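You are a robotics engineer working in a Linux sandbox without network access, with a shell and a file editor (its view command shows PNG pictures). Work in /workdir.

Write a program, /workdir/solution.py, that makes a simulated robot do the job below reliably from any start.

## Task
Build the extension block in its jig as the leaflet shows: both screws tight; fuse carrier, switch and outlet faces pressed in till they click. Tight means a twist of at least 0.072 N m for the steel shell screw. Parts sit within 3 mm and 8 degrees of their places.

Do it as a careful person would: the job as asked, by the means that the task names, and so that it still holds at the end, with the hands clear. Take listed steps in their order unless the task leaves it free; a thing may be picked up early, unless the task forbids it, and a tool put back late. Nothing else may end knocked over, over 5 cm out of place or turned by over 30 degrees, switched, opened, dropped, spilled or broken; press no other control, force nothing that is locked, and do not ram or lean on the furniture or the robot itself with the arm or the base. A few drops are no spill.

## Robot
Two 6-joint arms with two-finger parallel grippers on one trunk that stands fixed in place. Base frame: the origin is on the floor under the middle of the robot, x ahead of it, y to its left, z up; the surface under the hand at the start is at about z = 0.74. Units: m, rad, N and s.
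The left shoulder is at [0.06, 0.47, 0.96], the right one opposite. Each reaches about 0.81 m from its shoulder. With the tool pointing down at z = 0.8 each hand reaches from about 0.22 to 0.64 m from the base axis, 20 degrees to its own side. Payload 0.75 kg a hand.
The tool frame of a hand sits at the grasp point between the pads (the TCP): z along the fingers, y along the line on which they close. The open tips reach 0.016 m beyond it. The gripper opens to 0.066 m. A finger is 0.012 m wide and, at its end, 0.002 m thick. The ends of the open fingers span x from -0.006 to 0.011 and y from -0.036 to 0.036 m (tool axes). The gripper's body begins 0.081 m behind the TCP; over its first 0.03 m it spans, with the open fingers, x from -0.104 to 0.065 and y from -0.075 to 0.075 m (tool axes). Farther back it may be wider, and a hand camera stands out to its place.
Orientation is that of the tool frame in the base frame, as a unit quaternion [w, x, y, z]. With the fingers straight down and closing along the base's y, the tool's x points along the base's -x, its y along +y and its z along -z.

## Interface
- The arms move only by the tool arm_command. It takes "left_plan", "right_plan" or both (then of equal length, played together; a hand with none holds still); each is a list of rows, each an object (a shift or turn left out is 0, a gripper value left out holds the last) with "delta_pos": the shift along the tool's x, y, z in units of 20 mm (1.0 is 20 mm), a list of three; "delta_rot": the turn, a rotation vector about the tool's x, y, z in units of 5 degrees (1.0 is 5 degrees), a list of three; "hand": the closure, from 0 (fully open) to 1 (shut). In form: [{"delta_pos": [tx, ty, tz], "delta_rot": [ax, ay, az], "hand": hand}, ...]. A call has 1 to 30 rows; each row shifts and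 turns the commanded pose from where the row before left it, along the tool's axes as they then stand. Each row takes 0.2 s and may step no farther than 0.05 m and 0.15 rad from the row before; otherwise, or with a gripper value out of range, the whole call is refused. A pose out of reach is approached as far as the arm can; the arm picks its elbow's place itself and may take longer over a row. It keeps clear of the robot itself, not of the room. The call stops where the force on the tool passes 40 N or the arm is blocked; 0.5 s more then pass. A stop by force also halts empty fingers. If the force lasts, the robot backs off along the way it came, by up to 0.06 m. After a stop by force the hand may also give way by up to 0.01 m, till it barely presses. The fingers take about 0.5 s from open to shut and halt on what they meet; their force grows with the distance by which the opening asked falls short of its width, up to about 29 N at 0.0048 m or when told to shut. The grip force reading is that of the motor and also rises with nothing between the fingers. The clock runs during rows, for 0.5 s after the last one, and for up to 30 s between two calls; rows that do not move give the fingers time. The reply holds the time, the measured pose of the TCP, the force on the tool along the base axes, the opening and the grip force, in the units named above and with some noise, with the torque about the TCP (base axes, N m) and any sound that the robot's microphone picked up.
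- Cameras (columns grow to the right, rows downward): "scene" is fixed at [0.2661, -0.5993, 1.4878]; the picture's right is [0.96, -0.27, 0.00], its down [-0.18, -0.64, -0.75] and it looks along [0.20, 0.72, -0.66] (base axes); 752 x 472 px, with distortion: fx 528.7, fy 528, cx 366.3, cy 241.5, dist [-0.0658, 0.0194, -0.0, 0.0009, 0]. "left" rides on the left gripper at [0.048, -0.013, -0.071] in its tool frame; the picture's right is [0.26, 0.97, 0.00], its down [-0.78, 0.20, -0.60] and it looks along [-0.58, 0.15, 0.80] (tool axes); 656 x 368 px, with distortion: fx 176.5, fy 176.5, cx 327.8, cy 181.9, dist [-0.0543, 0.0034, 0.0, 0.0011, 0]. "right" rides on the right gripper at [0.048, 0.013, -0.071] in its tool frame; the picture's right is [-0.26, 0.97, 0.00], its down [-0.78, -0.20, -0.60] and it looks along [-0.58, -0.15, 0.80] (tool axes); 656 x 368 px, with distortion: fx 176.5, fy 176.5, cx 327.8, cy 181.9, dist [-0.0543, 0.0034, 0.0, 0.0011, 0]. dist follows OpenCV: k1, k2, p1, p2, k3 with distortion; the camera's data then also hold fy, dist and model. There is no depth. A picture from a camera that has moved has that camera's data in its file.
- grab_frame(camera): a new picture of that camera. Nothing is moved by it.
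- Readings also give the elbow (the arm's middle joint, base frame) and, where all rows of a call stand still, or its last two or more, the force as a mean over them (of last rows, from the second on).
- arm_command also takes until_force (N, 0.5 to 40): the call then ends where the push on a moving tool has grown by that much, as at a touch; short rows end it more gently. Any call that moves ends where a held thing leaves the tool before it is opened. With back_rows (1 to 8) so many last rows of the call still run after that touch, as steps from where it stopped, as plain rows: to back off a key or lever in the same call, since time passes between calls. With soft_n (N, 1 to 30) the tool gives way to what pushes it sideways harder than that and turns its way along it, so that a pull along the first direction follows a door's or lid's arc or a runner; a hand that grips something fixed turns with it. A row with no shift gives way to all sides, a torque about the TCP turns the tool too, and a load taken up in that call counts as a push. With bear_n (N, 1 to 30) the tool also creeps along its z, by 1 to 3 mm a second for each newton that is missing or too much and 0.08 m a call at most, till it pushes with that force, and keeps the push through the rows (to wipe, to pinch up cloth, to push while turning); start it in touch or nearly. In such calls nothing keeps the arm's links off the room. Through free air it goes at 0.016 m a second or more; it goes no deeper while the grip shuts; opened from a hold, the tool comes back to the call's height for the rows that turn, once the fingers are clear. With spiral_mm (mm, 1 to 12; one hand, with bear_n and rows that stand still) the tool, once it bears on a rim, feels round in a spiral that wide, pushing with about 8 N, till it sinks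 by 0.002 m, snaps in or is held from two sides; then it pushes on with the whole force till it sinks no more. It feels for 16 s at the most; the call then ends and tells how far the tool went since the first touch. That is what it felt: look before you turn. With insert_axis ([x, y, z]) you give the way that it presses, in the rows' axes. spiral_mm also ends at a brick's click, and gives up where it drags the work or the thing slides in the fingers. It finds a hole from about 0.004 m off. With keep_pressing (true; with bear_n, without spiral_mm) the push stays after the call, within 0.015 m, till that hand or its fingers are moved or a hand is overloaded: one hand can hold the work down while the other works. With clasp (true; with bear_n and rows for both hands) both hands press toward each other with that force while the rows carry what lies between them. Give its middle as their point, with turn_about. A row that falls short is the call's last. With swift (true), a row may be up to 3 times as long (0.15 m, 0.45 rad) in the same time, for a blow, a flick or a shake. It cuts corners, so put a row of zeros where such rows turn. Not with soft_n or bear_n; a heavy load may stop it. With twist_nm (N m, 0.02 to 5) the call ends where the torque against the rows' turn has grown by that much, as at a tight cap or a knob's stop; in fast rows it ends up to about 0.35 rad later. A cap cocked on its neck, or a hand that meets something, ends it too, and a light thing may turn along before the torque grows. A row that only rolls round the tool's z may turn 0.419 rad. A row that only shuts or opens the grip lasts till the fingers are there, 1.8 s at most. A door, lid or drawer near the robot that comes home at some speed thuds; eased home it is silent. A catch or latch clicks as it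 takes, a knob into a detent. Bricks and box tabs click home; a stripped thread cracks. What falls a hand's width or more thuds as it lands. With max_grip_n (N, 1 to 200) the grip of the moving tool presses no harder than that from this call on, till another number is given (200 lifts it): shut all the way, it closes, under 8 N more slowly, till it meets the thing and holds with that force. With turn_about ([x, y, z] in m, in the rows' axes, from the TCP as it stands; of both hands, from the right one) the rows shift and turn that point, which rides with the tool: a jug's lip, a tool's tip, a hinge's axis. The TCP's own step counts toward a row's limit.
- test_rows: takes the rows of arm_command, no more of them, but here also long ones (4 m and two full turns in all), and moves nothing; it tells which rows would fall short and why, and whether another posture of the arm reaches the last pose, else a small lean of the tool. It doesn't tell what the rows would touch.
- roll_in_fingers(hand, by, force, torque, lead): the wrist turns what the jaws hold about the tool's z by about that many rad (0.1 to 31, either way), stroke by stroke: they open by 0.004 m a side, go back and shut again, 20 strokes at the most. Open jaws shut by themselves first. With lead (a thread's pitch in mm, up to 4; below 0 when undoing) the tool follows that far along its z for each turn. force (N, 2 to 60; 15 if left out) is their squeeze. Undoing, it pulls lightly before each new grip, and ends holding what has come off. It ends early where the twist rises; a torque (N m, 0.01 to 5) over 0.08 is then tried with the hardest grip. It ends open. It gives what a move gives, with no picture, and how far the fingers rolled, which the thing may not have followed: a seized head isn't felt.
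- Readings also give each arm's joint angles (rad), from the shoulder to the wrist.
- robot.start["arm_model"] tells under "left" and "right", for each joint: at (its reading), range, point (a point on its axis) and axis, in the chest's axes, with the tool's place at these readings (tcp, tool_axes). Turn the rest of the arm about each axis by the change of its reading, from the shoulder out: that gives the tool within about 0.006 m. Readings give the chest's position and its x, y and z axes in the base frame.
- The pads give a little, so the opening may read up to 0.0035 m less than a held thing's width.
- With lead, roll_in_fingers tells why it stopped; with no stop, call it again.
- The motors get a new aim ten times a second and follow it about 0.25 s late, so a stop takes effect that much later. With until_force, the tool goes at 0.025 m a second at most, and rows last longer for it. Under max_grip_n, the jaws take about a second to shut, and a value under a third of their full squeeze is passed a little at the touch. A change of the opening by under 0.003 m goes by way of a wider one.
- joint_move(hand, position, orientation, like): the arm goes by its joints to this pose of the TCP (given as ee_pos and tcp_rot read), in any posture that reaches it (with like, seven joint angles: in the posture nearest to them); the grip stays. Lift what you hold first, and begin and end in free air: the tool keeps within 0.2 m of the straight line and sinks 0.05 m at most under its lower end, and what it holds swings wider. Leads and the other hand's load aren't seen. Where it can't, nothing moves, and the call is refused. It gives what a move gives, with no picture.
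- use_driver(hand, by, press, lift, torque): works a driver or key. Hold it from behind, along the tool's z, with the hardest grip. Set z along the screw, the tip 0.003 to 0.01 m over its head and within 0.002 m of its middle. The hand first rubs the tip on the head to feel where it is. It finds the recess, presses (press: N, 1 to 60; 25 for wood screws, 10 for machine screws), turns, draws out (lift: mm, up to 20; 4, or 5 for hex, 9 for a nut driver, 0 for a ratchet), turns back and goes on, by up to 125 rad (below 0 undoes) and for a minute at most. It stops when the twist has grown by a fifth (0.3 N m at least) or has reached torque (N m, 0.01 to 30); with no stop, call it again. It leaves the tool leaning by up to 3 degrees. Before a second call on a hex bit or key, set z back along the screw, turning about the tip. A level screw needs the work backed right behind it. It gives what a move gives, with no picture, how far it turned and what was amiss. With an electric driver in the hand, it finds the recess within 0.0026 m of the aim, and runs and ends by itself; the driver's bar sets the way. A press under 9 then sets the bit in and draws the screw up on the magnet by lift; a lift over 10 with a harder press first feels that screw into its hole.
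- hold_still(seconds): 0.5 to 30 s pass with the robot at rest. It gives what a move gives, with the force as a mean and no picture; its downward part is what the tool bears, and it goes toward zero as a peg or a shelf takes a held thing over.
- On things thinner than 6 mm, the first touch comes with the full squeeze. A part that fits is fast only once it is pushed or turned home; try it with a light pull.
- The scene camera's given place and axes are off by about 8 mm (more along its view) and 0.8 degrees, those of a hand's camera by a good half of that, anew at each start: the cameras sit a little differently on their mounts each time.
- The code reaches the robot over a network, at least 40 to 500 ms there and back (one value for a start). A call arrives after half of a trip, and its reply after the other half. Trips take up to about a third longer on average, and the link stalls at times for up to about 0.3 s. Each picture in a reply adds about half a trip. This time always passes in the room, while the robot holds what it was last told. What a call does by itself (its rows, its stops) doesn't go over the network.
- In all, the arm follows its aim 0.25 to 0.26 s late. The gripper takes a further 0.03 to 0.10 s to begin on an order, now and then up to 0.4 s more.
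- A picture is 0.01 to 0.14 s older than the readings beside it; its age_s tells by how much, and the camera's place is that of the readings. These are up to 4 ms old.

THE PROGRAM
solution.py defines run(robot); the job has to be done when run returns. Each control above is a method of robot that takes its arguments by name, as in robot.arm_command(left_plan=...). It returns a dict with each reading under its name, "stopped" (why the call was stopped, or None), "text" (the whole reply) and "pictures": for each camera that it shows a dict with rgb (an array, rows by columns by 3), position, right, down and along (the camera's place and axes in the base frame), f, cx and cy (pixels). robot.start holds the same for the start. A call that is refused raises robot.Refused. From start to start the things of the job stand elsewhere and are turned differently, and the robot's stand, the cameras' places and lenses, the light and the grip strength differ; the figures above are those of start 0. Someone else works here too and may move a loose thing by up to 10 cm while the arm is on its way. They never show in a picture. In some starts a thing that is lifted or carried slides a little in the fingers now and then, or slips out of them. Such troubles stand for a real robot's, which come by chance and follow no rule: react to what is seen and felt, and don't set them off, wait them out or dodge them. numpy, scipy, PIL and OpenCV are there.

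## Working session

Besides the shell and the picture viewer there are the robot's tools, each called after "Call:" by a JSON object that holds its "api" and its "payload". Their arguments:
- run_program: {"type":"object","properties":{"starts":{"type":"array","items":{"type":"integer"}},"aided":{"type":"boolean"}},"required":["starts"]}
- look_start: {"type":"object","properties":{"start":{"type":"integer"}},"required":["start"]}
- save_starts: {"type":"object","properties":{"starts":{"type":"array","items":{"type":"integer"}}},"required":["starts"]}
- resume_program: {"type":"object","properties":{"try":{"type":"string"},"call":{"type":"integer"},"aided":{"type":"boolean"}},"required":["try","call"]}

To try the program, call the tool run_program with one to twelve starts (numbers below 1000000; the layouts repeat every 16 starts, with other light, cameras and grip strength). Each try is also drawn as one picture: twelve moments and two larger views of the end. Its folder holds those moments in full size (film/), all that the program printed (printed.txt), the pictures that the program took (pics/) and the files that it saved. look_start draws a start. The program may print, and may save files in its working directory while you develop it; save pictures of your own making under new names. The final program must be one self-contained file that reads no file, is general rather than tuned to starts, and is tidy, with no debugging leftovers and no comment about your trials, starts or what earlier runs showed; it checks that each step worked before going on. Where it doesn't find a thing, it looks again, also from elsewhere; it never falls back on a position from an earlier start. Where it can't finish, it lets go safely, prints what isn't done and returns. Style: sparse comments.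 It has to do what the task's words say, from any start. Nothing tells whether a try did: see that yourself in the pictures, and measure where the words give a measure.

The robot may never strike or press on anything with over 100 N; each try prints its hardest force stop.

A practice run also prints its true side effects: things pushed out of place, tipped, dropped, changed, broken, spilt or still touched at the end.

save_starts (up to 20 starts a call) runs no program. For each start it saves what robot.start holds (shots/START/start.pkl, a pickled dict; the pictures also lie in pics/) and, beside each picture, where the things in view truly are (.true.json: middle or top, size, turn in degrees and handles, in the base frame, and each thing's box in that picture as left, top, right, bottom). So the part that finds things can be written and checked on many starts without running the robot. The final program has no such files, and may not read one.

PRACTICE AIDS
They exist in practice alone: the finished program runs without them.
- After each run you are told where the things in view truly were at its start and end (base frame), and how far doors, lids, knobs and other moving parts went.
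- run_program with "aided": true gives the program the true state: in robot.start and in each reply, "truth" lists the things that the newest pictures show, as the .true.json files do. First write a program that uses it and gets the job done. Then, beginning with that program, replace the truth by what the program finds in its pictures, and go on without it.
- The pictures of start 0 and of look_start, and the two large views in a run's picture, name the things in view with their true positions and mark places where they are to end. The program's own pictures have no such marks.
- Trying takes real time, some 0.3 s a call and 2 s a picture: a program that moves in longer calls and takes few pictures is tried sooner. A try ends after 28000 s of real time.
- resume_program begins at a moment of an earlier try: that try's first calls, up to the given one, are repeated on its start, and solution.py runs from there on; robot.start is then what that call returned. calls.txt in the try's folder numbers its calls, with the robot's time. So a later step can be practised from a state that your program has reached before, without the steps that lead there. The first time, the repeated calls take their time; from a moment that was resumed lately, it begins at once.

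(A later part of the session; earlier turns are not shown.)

Call:
{"api": "run_program", "payload": {"starts": [99,103,105,107,109,112,117,118,122,126]}}

```text
start 99: the program ran to its end; ended at 2068 s after 1019 calls; force stops 0; side effects: none; picture: runs/032_start99/film.png
truly, at the start (base frame, m): grey cord sleeve middle [0.675, -0.192, 0.762], turned -57.0 degrees; upper block shell middle [0.493, -0.055, 0.759], turned -90.0 degrees; brass contact strip middle [0.64, 0.15, 0.761], turned -90.0 degrees; brass contact strip middle [0.6, 0.15, 0.761], turned -90.0 degrees; blue fuse carrier middle [0.414, -0.116, 0.746], turned -92.0 degrees; black mains switch middle [0.667, -0.343, 0.75], turned -156.0 degrees; steel shell screw middle [0.53, -0.301, 0.762], turned 67.0 degrees; steel shell screw middle [0.457, -0.27, 0.762], turned 163.0 degrees; pink outlet face middle [0.353, 0.114, 0.746], turned -1.0 degrees; pink outlet face middle [0.507, 0.117, 0.758], turned -113.0 degrees; pink outlet face middle [0.375, -0.018, 0.746], turned -129.0 degrees; cross screwdriver middle [0.494, -0.292, 0.858], turned 92.0 degrees; extension block work board middle [0.555, -0.055, 0.775], turned -90.0 degrees; cross screwdriver middle [0.624, -0.389, 0.858], turned 92.0 degrees; white socket module middle [0.5, -0.42, 0.765], turned -90.0 degrees; panda eye middle [0.528, 0.305, 0.761], turned -90.0 degrees
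truly, at the end (base frame, m): grey cord sleeve middle [0.676, -0.19, 0.762], turned -58.0 degrees; upper block shell middle [0.504, -0.052, 0.759], turned -90.0 degrees; brass contact strip middle [0.591, -0.015, 0.764], turned 90.0 degrees; brass contact strip middle [0.61, -0.015, 0.764], turned 90.0 degrees; blue fuse carrier middle [0.643, -0.234, 0.767], turned 90.0 degrees; black mains switch middle [0.6, -0.108, 0.771], turned -90.0 degrees; steel shell screw middle [0.529, -0.297, 0.762], turned 66.0 degrees; steel shell screw middle [0.46, -0.267, 0.762], turned 164.0 degrees; pink outlet face middle [0.57, 0.143, 0.758], turned 178.0 degrees; pink outlet face middle [0.523, 0.12, 0.758], turned -114.0 degrees; pink outlet face middle [0.529, 0.175, 0.758], turned -92.0 degrees; cross screwdriver middle [0.491, -0.287, 0.858], turned 45.0 degrees; black panda ear middle [0.474, 0.445, 0.763], turned -90.0 degrees; black panda ear middle [0.474, 0.385, 0.763], turned -90.0 degrees; cream switch module middle [0.5, -0.475, 0.768], turned -90.0 degrees; white socket module middle [0.5, -0.42, 0.765], turned -90.0 degrees
Stopped: Trouble('the fuse carrier could not be put in').
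Not done: fit fuse carrier, fit cord sleeve, fit upper shell, fit screw, fit screw, tighten screw, tighten screw, fit outlet face, fit outlet face, fit outlet face

start 103: the program ran to its end; ended at 1851 s after 1028 calls; force stops 0; side effects: none; picture: runs/032_start103/film.png
truly, at the start (base frame, m): grey cord sleeve middle [0.616, -0.078, 0.762], turned -133.0 degrees; upper block shell middle [0.396, -0.011, 0.759], turned -124.0 degrees; brass contact strip middle [0.59, 0.2, 0.761], turned -90.0 degrees; brass contact strip middle [0.55, 0.2, 0.761], turned -90.0 degrees; blue fuse carrier middle [0.484, -0.251, 0.767], turned -168.0 degrees; black mains switch middle [0.413, -0.149, 0.768], turned -116.0 degrees; steel shell screw middle [0.354, -0.221, 0.75], turned 153.0 degrees; steel shell screw middle [0.474, -0.167, 0.762], turned -99.0 degrees; pink outlet face middle [0.469, 0.232, 0.758], turned 57.0 degrees; pink outlet face middle [0.636, 0.272, 0.752], turned -74.0 degrees; pink outlet face middle [0.618, 0.089, 0.758], turned -119.0 degrees; panda eye middle [0.478, 0.355, 0.761], turned -90.0 degrees; extension block work board middle [0.505, -0.005, 0.775], turned -90.0 degrees; cross screwdriver middle [0.444, -0.242, 0.858], turned 92.0 degrees; lower block shell middle [0.55, -0.005, 0.765], turned -90.0 degrees; pink panda nose middle [0.478, 0.41, 0.761], turned -90.0 degrees
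truly, at the end (base frame, m): upper block shell middle [0.551, -0.008, 0.775], turned -91.0 degrees; blue fuse carrier middle [0.55, -0.036, 0.77], turned 89.0 degrees; black mains switch middle [0.55, -0.064, 0.771], turned -91.0 degrees; steel shell screw middle [0.552, 0.092, 0.776], turned 137.0 degrees; steel shell screw middle [0.549, -0.087, 0.776], turned 144.0 degrees; pink outlet face middle [0.551, -0.004, 0.782], turned 88.0 degrees; pink outlet face middle [0.551, 0.03, 0.782], turned 89.0 degrees; pink outlet face middle [0.552, 0.064, 0.782], turned -91.0 degrees; cross screwdriver middle [0.445, -0.25, 0.858], turned 41.0 degrees; black panda ear middle [0.424, 0.495, 0.763], turned -90.0 degrees; black panda ear middle [0.424, 0.435, 0.763], turned -90.0 degrees; brass frame screw middle [0.42, -0.567, 0.764], turned -90.0 degrees; grey dimmer module middle [0.45, -0.48, 0.77], turned -90.0 degrees; cream switch module middle [0.45, -0.425, 0.768], turned -90.0 degrees; brass frame screw middle [0.42, -0.603, 0.764], turned -90.0 degrees; white socket module middle [0.45, -0.37, 0.765], turned -90.0 degrees

start 105: the program ran to its end; ended at 3212 s after 1485 calls; force stops 0; side effects: none; picture: runs/032_start105/film.png
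truly, at the start (base frame, m): grey cord sleeve middle [0.615, -0.184, 0.762], turned -44.0 degrees; upper block shell middle [0.443, 0.045, 0.759], turned -90.0 degrees; brass contact strip middle [0.59, 0.25, 0.761], turned -90.0 degrees; brass contact strip middle [0.55, 0.25, 0.761], turned -90.0 degrees; blue fuse carrier middle [0.408, -0.087, 0.767], turned 81.0 degrees; black mains switch middle [0.361, 0.033, 0.756], turned -1.0 degrees; steel shell screw middle [0.59, -0.135, 0.762], turned 170.0 degrees; steel shell screw middle [0.575, -0.228, 0.743], turned 103.0 degrees; pink outlet face middle [0.468, 0.292, 0.758], turned 35.0 degrees; pink outlet face middle [0.328, 0.161, 0.746], turned -34.0 degrees; pink outlet face middle [0.31, 0.052, 0.746], turned 170.0 degrees; cross screwdriver middle [0.444, -0.192, 0.858], turned 92.0 degrees; extension block work board middle [0.505, 0.045, 0.775], turned -90.0 degrees; panda eye middle [0.478, 0.405, 0.761], turned -90.0 degrees; lower block shell middle [0.55, 0.045, 0.765], turned -90.0 degrees; pink panda nose middle [0.478, 0.46, 0.761], turned -90.0 degrees
truly, at the end (base frame, m): upper block shell middle [0.549, 0.046, 0.775], turned -91.0 degrees; brass contact strip middle [0.54, 0.084, 0.764], turned 89.0 degrees; brass contact strip middle [0.559, 0.084, 0.764], turned 89.0 degrees; blue fuse carrier middle [0.549, 0.018, 0.77], turned 89.0 degrees; black mains switch middle [0.548, -0.01, 0.771], turned 88.0 degrees; steel shell screw middle [0.551, 0.146, 0.781], turned 110.0 degrees; pink outlet face middle [0.485, 0.293, 0.758], turned 33.0 degrees; pink outlet face middle [0.462, 0.234, 0.758], turned -94.0 degrees; pink outlet face middle [0.516, 0.21, 0.758], turned 178.0 degrees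; brass frame screw middle [0.42, -0.517, 0.764], turned -90.0 degrees; black panda ear middle [0.424, 0.485, 0.763], turned -90.0 degrees; brass frame screw middle [0.42, -0.553, 0.764], turned -90.0 degrees; grey dimmer module middle [0.45, -0.43, 0.77], turned -90.0 degrees; cream switch module middle [0.45, -0.375, 0.768], turned -90.0 degrees; pink panda nose middle [0.478, 0.46, 0.761], turned -90.0 degrees; cross screwdriver middle [0.444, -0.19, 0.858], turned 152.0 degrees
Stopped: Trouble('the screw could not be put in').
Not done: fit screw, tighten screw, tighten screw, fit outlet face, fit outlet face, fit outlet face

start 107: the program ran to its end; ended at 2393 s after 1197 calls; force stops 0; side effects: none; picture: runs/032_start107/film.png
truly, at the start (base frame, m): grey cord sleeve middle [0.652, -0.219, 0.749], turned -105.0 degrees; upper block shell middle [0.337, 0.127, 0.753], turned -106.0 degrees; brass contact strip middle [0.59, 0.25, 0.761], turned -90.0 degrees; brass contact strip middle [0.55, 0.25, 0.761], turned -90.0 degrees; blue fuse carrier middle [0.396, -0.064, 0.767], turned 91.0 degrees; black mains switch middle [0.349, -0.106, 0.756], turned -128.0 degrees; steel shell screw middle [0.425, 0.125, 0.762], turned -41.0 degrees; steel shell screw middle [0.625, -0.168, 0.762], turned 108.0 degrees; pink outlet face middle [0.411, 0.308, 0.758], turned -164.0 degrees; pink outlet face middle [0.304, -0.044, 0.746], turned -33.0 degrees; pink outlet face middle [0.473, 0.165, 0.758], turned -49.0 degrees; cross screwdriver middle [0.444, -0.192, 0.858], turned 92.0 degrees; panda eye middle [0.478, 0.405, 0.761], turned -90.0 degrees; black panda ear middle [0.424, 0.485, 0.763], turned -90.0 degrees; pink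 panda nose middle [0.478, 0.46, 0.761], turned -90.0 degrees; white panda face middle [0.555, 0.45, 0.76], turned -90.0 degrees
truly, at the end (base frame, m): upper block shell middle [0.55, 0.044, 0.775], turned -90.0 degrees; blue fuse carrier middle [0.55, 0.017, 0.77], turned 89.0 degrees; black mains switch middle [0.55, -0.011, 0.771], turned 89.0 degrees; steel shell screw middle [0.55, 0.145, 0.776], turned 166.0 degrees; steel shell screw middle [0.549, -0.034, 0.776], turned -83.0 degrees; pink outlet face middle [0.55, 0.048, 0.782], turned -90.0 degrees; pink outlet face middle [0.55, 0.082, 0.782], turned 89.0 degrees; pink outlet face middle [0.55, 0.116, 0.782], turned 90.0 degrees; brass frame screw middle [0.42, -0.517, 0.764], turned -90.0 degrees; black panda ear middle [0.424, 0.485, 0.763], turned -90.0 degrees; brass frame screw middle [0.42, -0.553, 0.764], turned -90.0 degrees; black panda ear middle [0.424, 0.545, 0.763], turned -90.0 degrees; grey dimmer module middle [0.45, -0.43, 0.77], turned -90.0 degrees; cream switch module middle [0.45, -0.375, 0.768], turned -90.0 degrees; cross screwdriver middle [0.446, -0.196, 0.858], turned -24.0 degrees; pink panda nose middle [0.478, 0.46, 0.761], turned -90.0 degrees

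start 109: the program ran to its end; ended at 1872 s after 1038 calls; force stops 0; side effects: none; picture: runs/032_start109/film.png
truly, at the start (base frame, m): grey cord sleeve middle [0.507, -0.176, 0.762], turned 93.0 degrees; upper block shell middle [0.443, 0.045, 0.759], turned -90.0 degrees; brass contact strip middle [0.59, 0.25, 0.761], turned -90.0 degrees; brass contact strip middle [0.55, 0.25, 0.761], turned -90.0 degrees; blue fuse carrier middle [0.363, -0.185, 0.746], turned 94.0 degrees; black mains switch middle [0.589, -0.215, 0.768], turned -109.0 degrees; steel shell screw middle [0.343, -0.077, 0.75], turned 87.0 degrees; pink outlet face middle [0.614, 0.103, 0.758], turned 11.0 degrees; pink outlet face middle [0.365, 0.128, 0.752], turned 96.0 degrees; pink outlet face middle [0.293, 0.236, 0.746], turned 0.0 degrees; cross screwdriver middle [0.444, -0.192, 0.858], turned 92.0 degrees; extension block work board middle [0.505, 0.045, 0.775], turned -90.0 degrees; lower block shell middle [0.55, 0.045, 0.765], turned -90.0 degrees; cross screwdriver middle [0.574, -0.289, 0.858], turned 92.0 degrees; white socket module middle [0.45, -0.32, 0.765], turned -90.0 degrees; panda eye middle [0.478, 0.405, 0.761], turned -90.0 degrees
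truly, at the end (base frame, m): upper block shell middle [0.55, 0.045, 0.775], turned -90.0 degrees; blue fuse carrier middle [0.549, 0.017, 0.77], turned 89.0 degrees; black mains switch middle [0.549, -0.011, 0.771], turned -91.0 degrees; steel shell screw middle [0.549, -0.034, 0.776], turned 39.0 degrees; steel shell screw middle [0.55, 0.145, 0.776], turned 88.0 degrees; pink outlet face middle [0.55, 0.117, 0.782], turned 90.0 degrees; pink outlet face middle [0.55, 0.049, 0.782], turned -90.0 degrees; pink outlet face middle [0.55, 0.083, 0.782], turned -90.0 degrees; black panda ear middle [0.424, 0.485, 0.763], turned -90.0 degrees; brass frame screw middle [0.42, -0.517, 0.764], turned -90.0 degrees; brass frame screw middle [0.42, -0.553, 0.764], turned -90.0 degrees; grey dimmer module middle [0.45, -0.43, 0.77], turned -90.0 degrees; cream switch module middle [0.45, -0.375, 0.768], turned -90.0 degrees; pink panda nose middle [0.478, 0.46, 0.761], turned -90.0 degrees; panda eye middle [0.478, 0.515, 0.761], turned -90.0 degrees; panda eye middle [0.478, 0.405, 0.761], turned -90.0 degrees

start 112: the program ran to its end; ended at 2532 s after 1345 calls; force stops 0; side effects: none; picture: runs/032_start112/film.png
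truly, at the start (base frame, m): grey cord sleeve middle [0.478, 0.155, 0.762], turned -61.0 degrees; upper block shell middle [0.389, 0.036, 0.759], turned 98.0 degrees; brass contact strip middle [0.59, 0.25, 0.761], turned -90.0 degrees; brass contact strip middle [0.55, 0.25, 0.761], turned -90.0 degrees; blue fuse carrier middle [0.492, 0.057, 0.767], turned 131.0 degrees; black mains switch middle [0.586, -0.243, 0.75], turned -3.0 degrees; steel shell screw middle [0.356, -0.136, 0.75], turned 16.0 degrees; steel shell screw middle [0.485, -0.123, 0.762], turned -52.0 degrees; pink outlet face middle [0.429, 0.324, 0.752], turned 103.0 degrees; pink outlet face middle [0.369, 0.198, 0.753], turned 68.0 degrees; pink outlet face middle [0.657, 0.337, 0.746], turned -93.0 degrees; cross screwdriver middle [0.444, -0.192, 0.858], turned 92.0 degrees; extension block work board middle [0.505, 0.045, 0.775], turned -90.0 degrees; lower block shell middle [0.55, 0.045, 0.765], turned -90.0 degrees; cross screwdriver middle [0.574, -0.289, 0.858], turned 92.0 degrees; panda eye middle [0.478, 0.405, 0.761], turned -90.0 degrees
truly, at the end (base frame, m): grey cord sleeve middle [0.551, -0.062, 0.765], turned -92.0 degrees; upper block shell middle [0.552, 0.043, 0.775], turned -91.0 degrees; blue fuse carrier middle [0.552, 0.016, 0.77], turned -90.0 degrees; black mains switch middle [0.551, -0.012, 0.771], turned -90.0 degrees; steel shell screw middle [0.553, 0.144, 0.776], turned 26.0 degrees; steel shell screw middle [0.551, -0.035, 0.776], turned 108.0 degrees; pink outlet face middle [0.553, 0.081, 0.782], turned 89.0 degrees; pink outlet face middle [0.553, 0.115, 0.782], turned -91.0 degrees; pink outlet face middle [0.552, 0.047, 0.782], turned -91.0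 degrees; brass frame screw middle [0.42, -0.517, 0.764], turned -90.0 degrees; black panda ear middle [0.424, 0.485, 0.763], turned -90.0 degrees; brass frame screw middle [0.42, -0.553, 0.764], turned -90.0 degrees; black panda ear middle [0.424, 0.545, 0.763], turned -90.0 degrees; grey dimmer module middle [0.45, -0.43, 0.77], turned -90.0 degrees; cream switch module middle [0.45, -0.375, 0.768], turned -90.0 degrees; pink panda nose middle [0.478, 0.46, 0.761], turned -90.0 degrees
The screwdriver is not back in its stand.
Not done: tighten screw

start 117: the program ran to its end; ended at 2229 s after 1206 calls; force stops 0; side effects: none; picture: runs/032_start117/film.png
truly, at the start (base frame, m): grey cord sleeve middle [0.614, 0.148, 0.762], turned 158.0 degrees; upper block shell middle [0.443, 0.045, 0.759], turned -90.0 degrees; brass contact strip middle [0.59, 0.25, 0.761], turned -90.0 degrees; brass contact strip middle [0.55, 0.25, 0.761], turned -90.0 degrees; blue fuse carrier middle [0.401, -0.114, 0.767], turned -169.0 degrees; black mains switch middle [0.603, -0.144, 0.768], turned -77.0 degrees; steel shell screw middle [0.339, 0.043, 0.75], turned -117.0 degrees; steel shell screw middle [0.372, 0.061, 0.75], turned -41.0 degrees; pink outlet face middle [0.715, 0.314, 0.746], turned -137.0 degrees; pink outlet face middle [0.35, -0.077, 0.746], turned -90.0 degrees; pink outlet face middle [0.323, 0.158, 0.746], turned 145.0 degrees; cross screwdriver middle [0.444, -0.192, 0.858], turned 92.0 degrees; panda eye middle [0.478, 0.405, 0.761], turned -90.0 degrees; pink panda nose middle [0.478, 0.46, 0.761], turned -90.0 degrees; black panda ear middle [0.424, 0.485, 0.763], turned -90.0 degrees; white panda face middle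 [0.555, 0.45, 0.76], turned -90.0 degrees
truly, at the end (base frame, m): upper block shell middle [0.549, 0.046, 0.775], turned -90.0 degrees; blue fuse carrier middle [0.549, 0.017, 0.77], turned -91.0 degrees; black mains switch middle [0.548, -0.011, 0.771], turned 89.0 degrees; steel shell screw middle [0.548, -0.034, 0.776], turned -71.0 degrees; steel shell screw middle [0.55, 0.145, 0.776], turned 98.0 degrees; pink outlet face middle [0.549, 0.05, 0.782], turned 89.0 degrees; pink outlet face middle [0.549, 0.084, 0.782], turned 89.0 degrees; pink outlet face middle [0.549, 0.118, 0.782], turned -90.0 degrees; black panda ear middle [0.424, 0.485, 0.763], turned -90.0 degrees; brass frame screw middle [0.42, -0.517, 0.764], turned -90.0 degrees; black panda ear middle [0.424, 0.545, 0.763], turned -90.0 degrees; brass frame screw middle [0.42, -0.553, 0.764], turned -90.0 degrees; grey dimmer module middle [0.45, -0.43, 0.77], turned -90.0 degrees; cream switch module middle [0.45, -0.375, 0.768], turned -90.0 degrees; pink panda nose middle [0.478, 0.46, 0.761], turned -90.0 degrees; panda eye middle [0.478, 0.515, 0.761], turned -90.0 degrees

start 118: the program ran to its end; ended at 2357 s after 1208 calls; force stops 0; side effects: none; picture: runs/032_start118/film.png
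truly, at the start (base frame, m): grey cord sleeve middle [0.54, -0.24, 0.75], turned 161.0 degrees; upper block shell middle [0.388, 0.082, 0.759], turned -9.0 degrees; brass contact strip middle [0.59, 0.25, 0.761], turned -90.0 degrees; brass contact strip middle [0.55, 0.25, 0.761], turned -90.0 degrees; blue fuse carrier middle [0.536, -0.189, 0.767], turned 106.0 degrees; black mains switch middle [0.34, -0.218, 0.753], turned -72.0 degrees; steel shell screw middle [0.491, -0.129, 0.762], turned -172.0 degrees; steel shell screw middle [0.359, 0.165, 0.75], turned 105.0 degrees; pink outlet face middle [0.499, 0.322, 0.753], turned -163.0 degrees; pink outlet face middle [0.397, 0.296, 0.758], turned 26.0 degrees; pink outlet face middle [0.341, -0.005, 0.746], turned 21.0 degrees; extension block work board middle [0.505, 0.045, 0.775], turned -90.0 degrees; lower block shell middle [0.55, 0.045, 0.765], turned -90.0 degrees; cross screwdriver middle [0.444, -0.192, 0.858], turned 92.0 degrees; panda eye middle [0.478, 0.405, 0.761], turned -90.0 degrees; pink panda nose middle [0.478, 0.46, 0.761], turned -90.0 degrees
truly, at the end (base frame, m): upper block shell middle [0.548, 0.043, 0.775], turned -91.0 degrees; blue fuse carrier middle [0.548, 0.016, 0.77], turned 89.0 degrees; black mains switch middle [0.548, -0.012, 0.771], turned 89.0 degrees; steel shell screw middle [0.547, -0.035, 0.776], turned -109.0 degrees; steel shell screw middle [0.55, 0.144, 0.776], turned 114.0 degrees; pink outlet face middle [0.549, 0.081, 0.782], turned 89.0 degrees; pink outlet face middle [0.548, 0.047, 0.782], turned 89.0 degrees; pink outlet face middle [0.549, 0.115, 0.782], turned -91.0 degrees; brass frame screw middle [0.42, -0.517, 0.764], turned -90.0 degrees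; black panda ear middle [0.424, 0.485, 0.763], turned -90.0 degrees; brass frame screw middle [0.42, -0.553, 0.764], turned -90.0 degrees; black panda ear middle [0.424, 0.545, 0.763], turned -90.0 degrees; grey dimmer module middle [0.45, -0.43, 0.77], turned -90.0 degrees; cream switch module middle [0.45, -0.375, 0.768], turned -90.0 degrees; pink panda nose middle [0.478, 0.46, 0.761], turned -90.0 degrees; panda eye middle [0.478, 0.515, 0.761], turned -90.0 degrees

start 122: the program ran to its end; ended at 2824 s after 1403 calls; force stops 0; side effects: none; picture: runs/032_start122/film.png
truly, at the start (base frame, m): grey cord sleeve middle [0.481, 0.084, 0.762], turned -44.0 degrees; upper block shell middle [0.34, 0.199, 0.753], turned 82.0 degrees; brass contact strip middle [0.59, 0.25, 0.761], turned -90.0 degrees; brass contact strip middle [0.55, 0.25, 0.761], turned -90.0 degrees; blue fuse carrier middle [0.664, -0.194, 0.755], turned -119.0 degrees; black mains switch middle [0.434, -0.036, 0.768], turned 48.0 degrees; steel shell screw middle [0.499, -0.059, 0.762], turned -128.0 degrees; steel shell screw middle [0.437, 0.086, 0.762], turned -20.0 degrees; pink outlet face middle [0.634, 0.192, 0.755], turned 90.0 degrees; pink outlet face middle [0.429, 0.331, 0.751], turned 162.0 degrees; pink outlet face middle [0.374, 0.035, 0.754], turned 21.0 degrees; cross screwdriver middle [0.444, -0.192, 0.858], turned 92.0 degrees; panda eye middle [0.478, 0.405, 0.761], turned -90.0 degrees; cross screwdriver middle [0.574, -0.289, 0.858], turned 92.0 degrees; extension block work board middle [0.505, 0.045, 0.775], turned -90.0 degrees; white socket module middle [0.45, -0.32, 0.765], turned -90.0 degrees
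truly, at the end (base frame, m): grey cord sleeve middle [0.548, -0.06, 0.765], turned -91.0 degrees; upper block shell middle [0.549, 0.045, 0.775], turned -91.0 degrees; blue fuse carrier middle [0.549, 0.018, 0.77], turned -91.0 degrees; black mains switch middle [0.549, -0.01, 0.771], turned -91.0 degrees; steel shell screw middle [0.549, -0.033, 0.776], turned 126.0 degrees; steel shell screw middle [0.551, 0.146, 0.776], turned 166.0 degrees; pink outlet face middle [0.549, 0.049, 0.782], turned -91.0 degrees; pink outlet face middle [0.55, 0.083, 0.782], turned 89.0 degrees; pink outlet face middle [0.55, 0.117, 0.782], turned 89.0 degrees; black panda ear middle [0.424, 0.485, 0.763], turned -90.0 degrees; brass frame screw middle [0.42, -0.517, 0.764], turned -90.0 degrees; black panda ear middle [0.424, 0.545, 0.763], turned -90.0 degrees; brass frame screw middle [0.42, -0.553, 0.764], turned -90.0 degrees; grey dimmer module middle [0.45, -0.43, 0.77], turned -90.0 degrees; cream switch module middle [0.45, -0.375, 0.768], turned -90.0 degrees; pink panda nose middle [0.478, 0.46, 0.761], turned -90.0 degrees

start 126: the program ran to its end; ended at 1962 s after 1053 calls; force stops 0; side effects: none; picture: runs/032_start126/film.png
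truly, at the start (base frame, m): grey cord sleeve middle [0.34, -0.108, 0.75], turned -97.0 degrees; upper block shell middle [0.443, 0.045, 0.759], turned -90.0 degrees; brass contact strip middle [0.59, 0.25, 0.761], turned -90.0 degrees; brass contact strip middle [0.55, 0.25, 0.761], turned -90.0 degrees; blue fuse carrier middle [0.42, -0.107, 0.767], turned -49.0 degrees; black mains switch middle [0.349, -0.051, 0.756], turned 60.0 degrees; steel shell screw middle [0.496, -0.01, 0.762], turned 12.0 degrees; steel shell screw middle [0.523, -0.197, 0.762], turned -38.0 degrees; pink outlet face middle [0.454, 0.198, 0.758], turned 102.0 degrees; pink outlet face middle [0.621, 0.061, 0.758], turned 55.0 degrees; pink outlet face middle [0.334, 0.027, 0.746], turned 96.0 degrees; cross screwdriver middle [0.444, -0.192, 0.858], turned 92.0 degrees; extension block work board middle [0.505, 0.045, 0.775], turned -90.0 degrees; lower block shell middle [0.55, 0.045, 0.765], turned -90.0 degrees; panda eye middle [0.478, 0.405, 0.761], turned -90.0 degrees; pink panda nose middle [0.478, 0.46, 0.761], turned -90.0 degrees
truly, at the end (base frame, m): upper block shell middle [0.549, 0.044, 0.775], turned -91.0 degrees; blue fuse carrier middle [0.548, 0.015, 0.77], turned 89.0 degrees; black mains switch middle [0.548, -0.013, 0.771], turned 89.0 degrees; steel shell screw middle [0.55, 0.143, 0.776], turned -135.0 degrees; steel shell screw middle [0.548, -0.036, 0.776], turned 8.0 degrees; pink outlet face middle [0.55, 0.116, 0.782], turned -91.0 degrees; pink outlet face middle [0.549, 0.082, 0.782], turned 89.0 degrees; pink outlet face middle [0.549, 0.048, 0.782], turned -91.0 degrees; black panda ear middle [0.424, 0.485, 0.763], turned -90.0 degrees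; brass frame screw middle [0.42, -0.517, 0.764], turned -90.0 degrees; black panda ear middle [0.424, 0.545, 0.763], turned -90.0 degrees; brass frame screw middle [0.42, -0.553, 0.764], turned -90.0 degrees; grey dimmer module middle [0.45, -0.43, 0.77], turned -90.0 degrees; pink panda nose middle [0.478, 0.46, 0.761], turned -90.0 degrees; panda eye middle [0.478, 0.515, 0.761], turned -90.0 degrees; panda eye middle [0.478, 0.405, 0.761], turned -90.0 degrees
```

```bash
cd /workdir; for d in runs/032_* ; do echo "$d $(stat -c %y $d/solution.py | cut -c12-19) $(stat -c %y $d/film.png | cut -c12-19) $(wc -l < $d/calls.txt) pics $(ls $d/pics | wc -l)"; done; for n in 020 021 022 023 024 025 026 027 028 029 030; do for d in $(ls -d runs/${n}_* 2>/dev/null | head -2); do echo "$d n=$(ls -d runs/${n}_* | wc -l) $(stat -c %y $d/solution.py | cut -c12-19) $(stat -c %y $d/film.png | cut -c12-19) $(tail -1 $d/calls.txt | cut -c1-40)"; done; done; ls runs/032_start99 runs/032_start99/pics | head -50 | tr '\n' ' '; sed -n '500,506p' runs/032_start99/calls.txt | cut -c1-300
```

```text
runs/032_start103 19:39:41 00:00:00 1028 pics 214
runs/032_start105 19:39:41 00:00:00 1485 pics 908
runs/032_start107 19:40:38 00:00:00 1197 pics 264
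runs/032_start109 19:40:09 00:00:00 1038 pics 242
runs/032_start112 19:39:40 00:00:00 1345 pics 370
runs/032_start117 19:40:38 00:00:00 1206 pics 310
runs/032_start118 19:40:10 00:00:00 1208 pics 278
runs/032_start122 19:39:40 00:00:00 1403 pics 472
runs/032_start126 19:40:10 00:00:00 1053 pics 248
runs/032_start99 19:40:10 00:00:00 1019 pics 256
runs/020_start0 n=8 07:24:51 00:00:00 1244 2814.9 s arm_command
runs/020_start10 n=8 07:24:55 00:00:00 1594 3948.0 s arm_command
runs/021_start17 n=8 12:51:31 00:00:00 1146 2141.2 s arm_command
runs/021_start20 n=8 12:51:53 00:00:00 1069 1938.5 s arm_command
runs/022_start23 n=1 13:57:36 00:00:00 762 1766.2 s roll_in_fingers
runs/023_start23 n=1 14:39:49 00:00:00 642 1414.4 s grab_frame
runs/024_start23 n=1 14:45:46 00:00:00 672 1479.9 s grab_frame
runs/025_start23 n=1 14:54:45 00:00:00 709 1560.0 s grab_frame
runs/026_start23 n=1 15:01:46 00:00:00 746 1637.6 s arm_command
runs/027_start23 n=1 15:12:29 00:00:00 776 1703.4 s arm_command
runs/028_start23 n=1 15:34:45 00:00:00 1217 2637.7 s arm_command
runs/029_start23 n=1 16:05:45 00:00:00 705 1594.1 s arm_command
runs/030_start16 n=11 16:32:11 00:00:00 2305 5075.8 s arm_command
runs/030_start18 n=11 16:31:19 00:00:00 1096 2059.5 s arm_command
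runs/032_start99: calls.txt film film.png pics printed.txt solution.py  runs/032_start99/pics: 000_left.json 000_left.png 000_right.json 000_right.png 000_scene.json 000_scene.png 004_left.json 004_left.png 006_left.json 006_left.png 009_left.json 009_left.png 011_left.json 011_left.png 014_left.json 014_left.png 016_left.json 016_left.png 019_left.json 019_left.png 021_left.json 021_left.png 026_right.json 026_right.png 028_right.json 028_right.png 031_right.json 031_right.png 034_right.json 034_right.png 036_right.json 036_right.png 039_right.json 039_right.png 042_right.json 042_right.png 045_right.json 045_right.png 048_right.json 048_right.png 051_right.json 500 1034.2 s arm_command
501 1036.3 s arm_command
502 1039.9 s arm_command
503 1041.1 s joint_move
504 1042.4 s arm_command
505 1042.8 s grab_frame
506 1044.3 s arm_command
```

View /workdir/runs/032_start99/film.png

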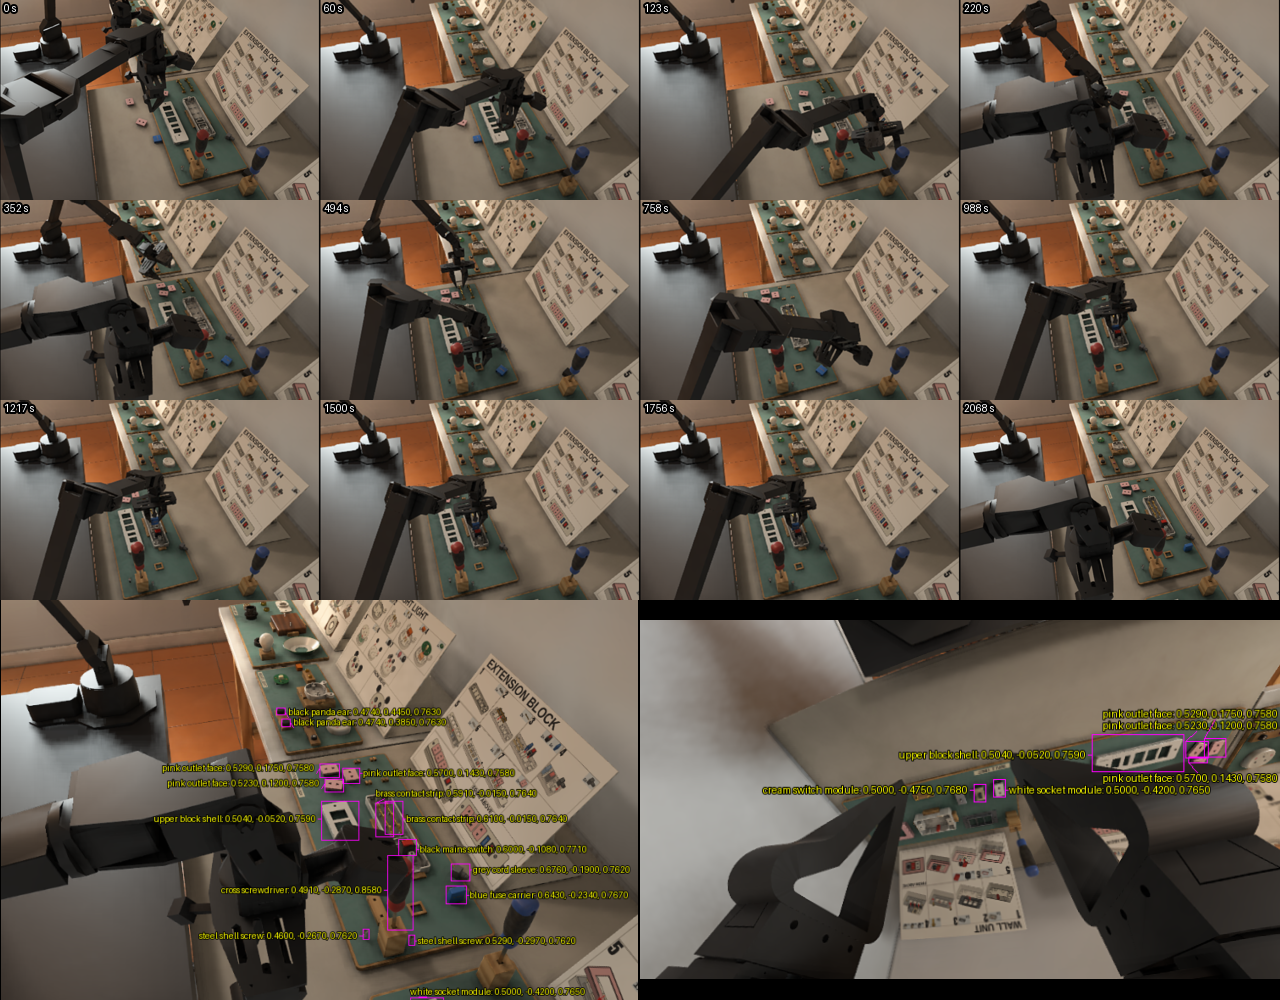

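View /workdir/runs/032_start105/film.png

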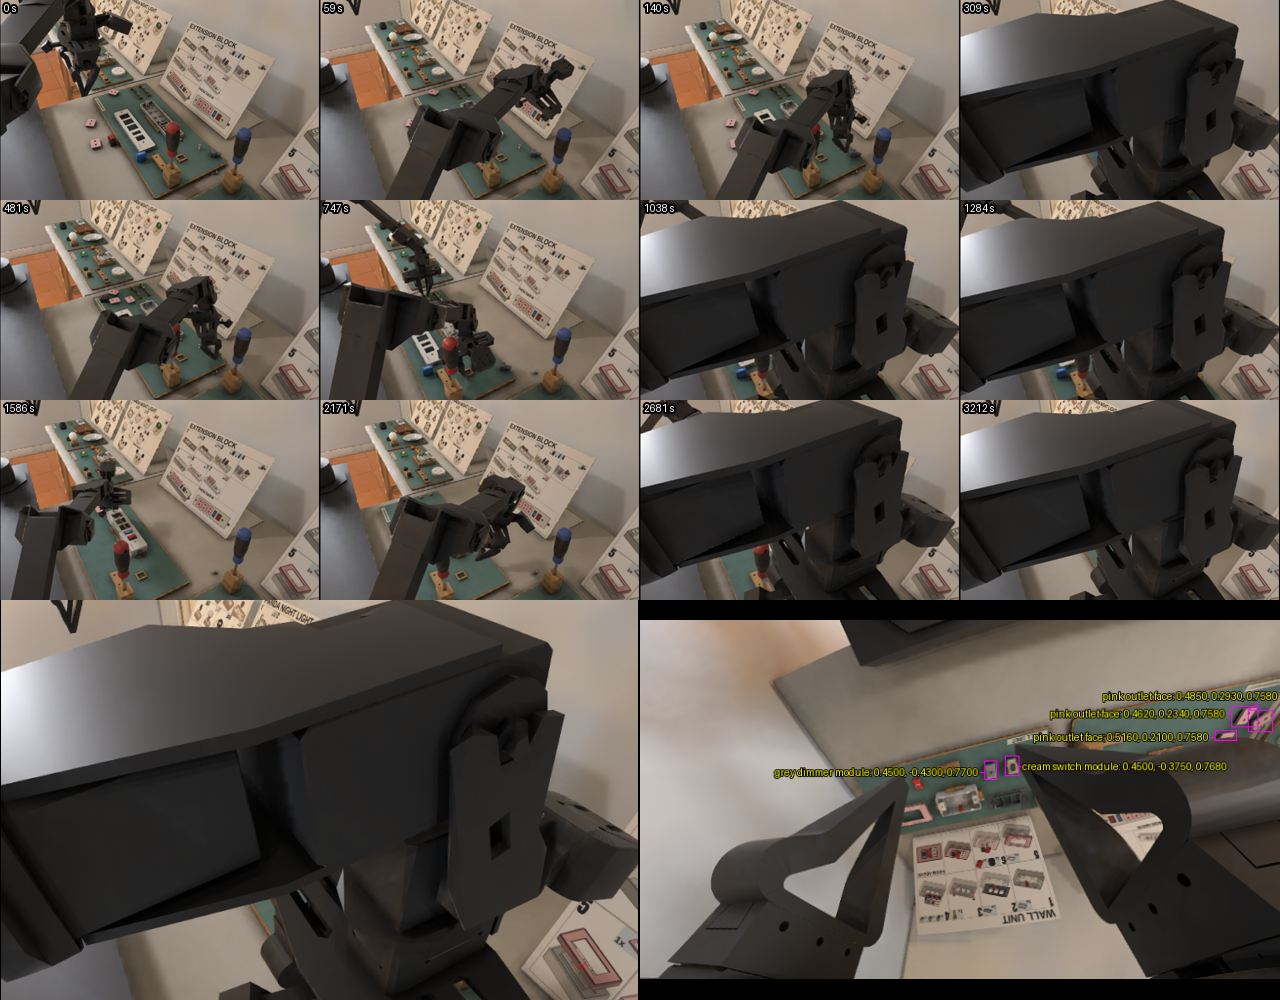

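View /workdir/runs/032_start112/film.png

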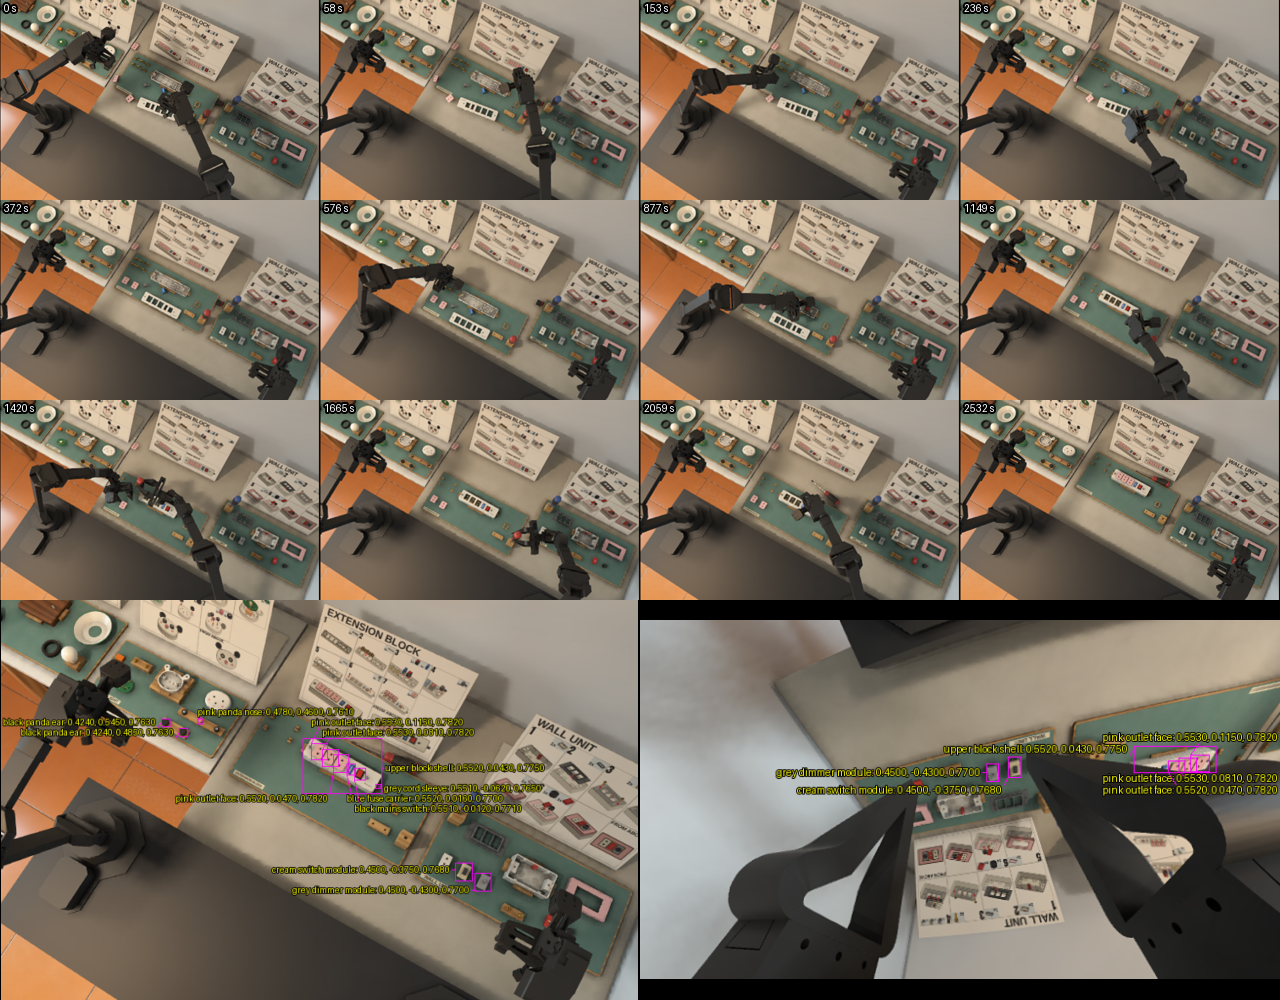

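```bash
cd /workdir; for s in 99 105 112; do echo "== $s"; ls runs/032_start$s/pics | grep png | sed 's/.png//; s/_left/L/; s/_right/R/' | sort -n | tr '\n' ' '; echo; done; cat > dev/mm.py <<'E'
import sys,glob,cv2,numpy as np
run,lo,hi,n,out=sys.argv[1],*map(int,sys.argv[2:5]),sys.argv[5]; side=sys.argv[6] if len(sys.argv)>6 else ''; crop=len(sys.argv)>7
fs=sorted((int(f.split('/')[-1].split('_')[0]),f) for f in glob.glob(f'/workdir/runs/{run}/pics/*{side}.png')); fs=[f for f in fs if lo<=f[0]<=hi]
fs=[fs[int(k)] for k in np.linspace(0,len(fs)-1,min(n,len(fs)))]; ims=[]
for c,f in fs:
    im=cv2.imread(f)
    if crop: im=cv2.resize(im[40:220,238:418],(400,400),interpolation=cv2.INTER_CUBIC)
    cv2.putText(im,str(c),(4,18),0,.6,(0,255,255),2); ims.append(im)
w=4 if crop else 3; ims+=[ims[0]*0]*(-len(ims)%w)
cv2.imwrite(f'/workdir/v/{out}.png',np.vstack([np.hstack(ims[k:k+w]) for k in range(0,len(ims),w)]))
E
python3 dev/mm.py 032_start99 380 640 16 a right c; awk '$2>1400 && $2<1950 && /grab/{printf "%s(%d) ",$1,$2}' runs/032_start112/calls.txt; python3 dev/mm.py 032_start112 $(awk '$2>1400{print $1; exit}' runs/032_start112/calls.txt) $(awk '$2>1700{print $1; exit}' runs/032_start112/calls.txt) 12 b left
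```

```text
== 99
000L 000R 000_scene 004L 006L 009L 011L 014L 016L 019L 021L 026R 028R 031R 034R 036R 039R 042R 045R 048R 051R 053R 056R 060R 062R 069L 072L 075L 077L 079L 082L 084L 087L 089L 091L 096L 108L 125R 136R 154L 166L 179L 182L 184L 187R 189R 192R 197L 208R 273L 277R 279R 284L 297L 322L 328L 340L 360L 365R 376R 390R 392R 395R 401R 413R 430R 443R 450R 465R 469R 479R 496R 507R 515R 529R 544R 555R 566R 585R 607R 631R 646R 657R 665R 679R 693L 695L 698R 700R 703R 705R 708R 710R 714R 724R 732R 750R 765R 775R 783R 801R 814R 829R 839R 848R 863R 878L 881L 884R 886R 888R 892R 902R 910R 927R 942R 953R 961R 974R 988L 990L 993R 996R 998R 1003L 1012R 1075L 1080R 
== 105
000L 000R 000_scene 004L 006L 009L 011L 014L 016L 019L 022L 026R 029R 031R 034R 036R 039R 042R 046R 049R 052R 055R 059R 061R 064R 066R 068R 071R 075L 077L 079L 082L 084L 088L 091R 094R 097R 101R 103R 105R 108R 110R 112R 116L 118L 120L 122L 125L 128L 130L 134R 136R 138R 141R 143R 145R 147R 151L 153L 155L 161L 172L 187L 198L 215L 228L 245R 256R 258R 260R 262R 265R 268R 271L 273L 276L 278L 281L 283L 285L 287L 289L 292L 296R 298R 300R 302R 304R 306R 309R 313L 315L 319L 322R 324R 328L 330L 334L 339L 348R 399L 403R 408L 419L 440L 445L 457L 480L 486L 488L 490L 493L 495L 497L 499L 501L 503L 505L 508L 510L 512L 514L 516L 518L 522L 534L 549L 552L 554L 557L 560L 562L 564L 566L 568L 570L 574L 584L 600L 603L 605L 607L 609L 611L 614L 617R 619R 625L 637L 652L 655L 657L 659L 662L 664L 666L 668L 670L 673L 678L 689L 706L 716L 725L 734L 744L 754L 764R 775R 785R 792R 798L 809L 818L 825L 830R 840R 849R 858R 860R 862R 864R 866R 868R 870R 873L 875L 878L 880L 882L 884L 886L 889L 891L 893L 896R 898R 900R 902R 904R 906R 908R 910R 912R 914R 916R 918R 920R 922R 924R 927R 931L 933L 936L 938L 940L 942L 944L 946L 948L 950L 952L 954L 956L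 959R 961R 963R 965R 967R 969R 972R 975R 978R 980R 982R 984R 986R 988R 990R 992R 995L 997L 999L 1001L 1003L 1005L 1007L 1010R 1013R 1015R 1017R 1019R 1021R 1023R 1025R 1027R 1030R 1034L 1036L 1039L 1041L 1043L 1047R 1049R 1052R 1055R 1059R 1061R 1063R 1067R 1069R 1072R 1074R 1076R 1080L 1082L 1084L 1086L 1088L 1090L 1092L 1095R 1097R 1099R 1102R 1104R 1106R 1108R 1113R 1116R 1118R 1120R 1122R 1124R 1127R 1131L 1133L 1135L 1137L 1139L 1141L 1143L 1146R 1148R 1150R 1152R 1154R 1157R 1159R 1162L 1164L 1166L 1169R 1171R 1173R 1175R 1177R 1179R 1182L 1184L 1188L 1190L 1192L 1194L 1196L 1198L 1200L 1202L 1205R 1208R 1210R 1212R 1214R 1216R 1218R 1220R 1222R 1224R 1226R 1228R 1230R 1233L 1235L 1237L 1239L 1241L 1244L 1246L 1248L 1250L 1252L 1254L 1256L 1258L 1261R 1263R 1265R 1268R 1271R 1273R 1275R 1278L 1280L 1283L 1285L 1287L 1291R 1293R 1296R 1299R 1301R 1303R 1305R 1307R 1310R 1313L 1315L 1317L 1320L 1322L 1324L 1326L 1328L 1330L 1332L 1334L 1336L 1338L 1341R 1343R 1345R 1347R 1349R 1351R 1353R 1358R 1362R 1364R 1367R 1370R 1373R 1375R 1380L 1382L 1384L 1386L 1388L 1390L 1392L 1394L 1397L 1399L 1401L 1403L 1405L 1408R 1410R 1412R 1414R 1416R 1418R 1420R 1422R 1424R 1426R 1428R 1430R 1434R 1437L 1439L 1441L 1445R 1447R 1450R 1453L 1455L 1457L 1459L 1461L 1463L 1465L 1468R 1470R 1472R 1474R 1476R 1478R 1480R 1483L 1485L 1490L 1499R 1550L 1554R 
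== 112
000L 000R 000_scene 004L 006L 009L 011L 014L 016L 019L 021L 026R 029R 031R 034R 036R 039R 041R 044R 048L 051L 055L 057L 061L 064L 066L 069L 071L 075R 077R 081R 085L 087L 089L 093R 095R 098R 100R 102R 105R 107R 109R 112R 119L 131L 149L 160L 175L 187L 205R 218R 233L 235L 237L 241R 243R 248L 259R 313L 316R 318R 324L 335L 360L 366L 377L 406L 413R 424R 437R 439R 443R 445R 447R 450R 455R 468R 484R 496R 504R 513L 517L 530L 539L 553L 557L 567L 583R 594R 603R 612R 617L 629L 637L 644L 648L 660L 668L 677L 679L 681L 684L 686L 688L 690L 696R 707R 714R 723R 728L 814R 823R 826L 829L 832L 843L 864R 867L 869L 873L 883R 886L 888L 892L 903R 907L 909L 912L 924R 927L 929L 932L 941R 945L 947L 950L 959R 962L 964L 967L 977R 981L 983L 986L 994R 997L 999L 1003L 1013R 1016L 1018L 1022L 1031R 1034L 1036L 1039L 1053R 1062R 1065R 1067R 1070R 1073R 1075R 1077R 1081R 1163R 1173R 1184R 1194R 1204R 1215L 1227L 1234L 1244L 1256L 1264L 1278L 1289L 1304L 1314L 1322L 1331L 1340R 1404L 1408R 
772(1404) 775(1416) 777(1420) 788(1449) 809(1481) 812(1488) 814(1490) 817(1503) 827(1524) 830(1531) 832(1535) 836(1550) 847(1575) 850(1581) 852(1584) 855(1596) 867(1622) 870(1629) 872(1632) 875(1643) 884(1664) 887(1670) 889(1673) 892(1685) 901(1703) 904(1710) 906(1713) 909(1726) 919(1749) 922(1756) 924(1759) 927(1770) 935(1788) 938(1794) 940(1797) 944(1811) 954(1834) 957(1841) 959(1845) 962(1854) 971(1873) 974(1880) 976(1882) 979(1894) 993(1928) 1002(1937) 1005(1945) 1007(1948) 
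```

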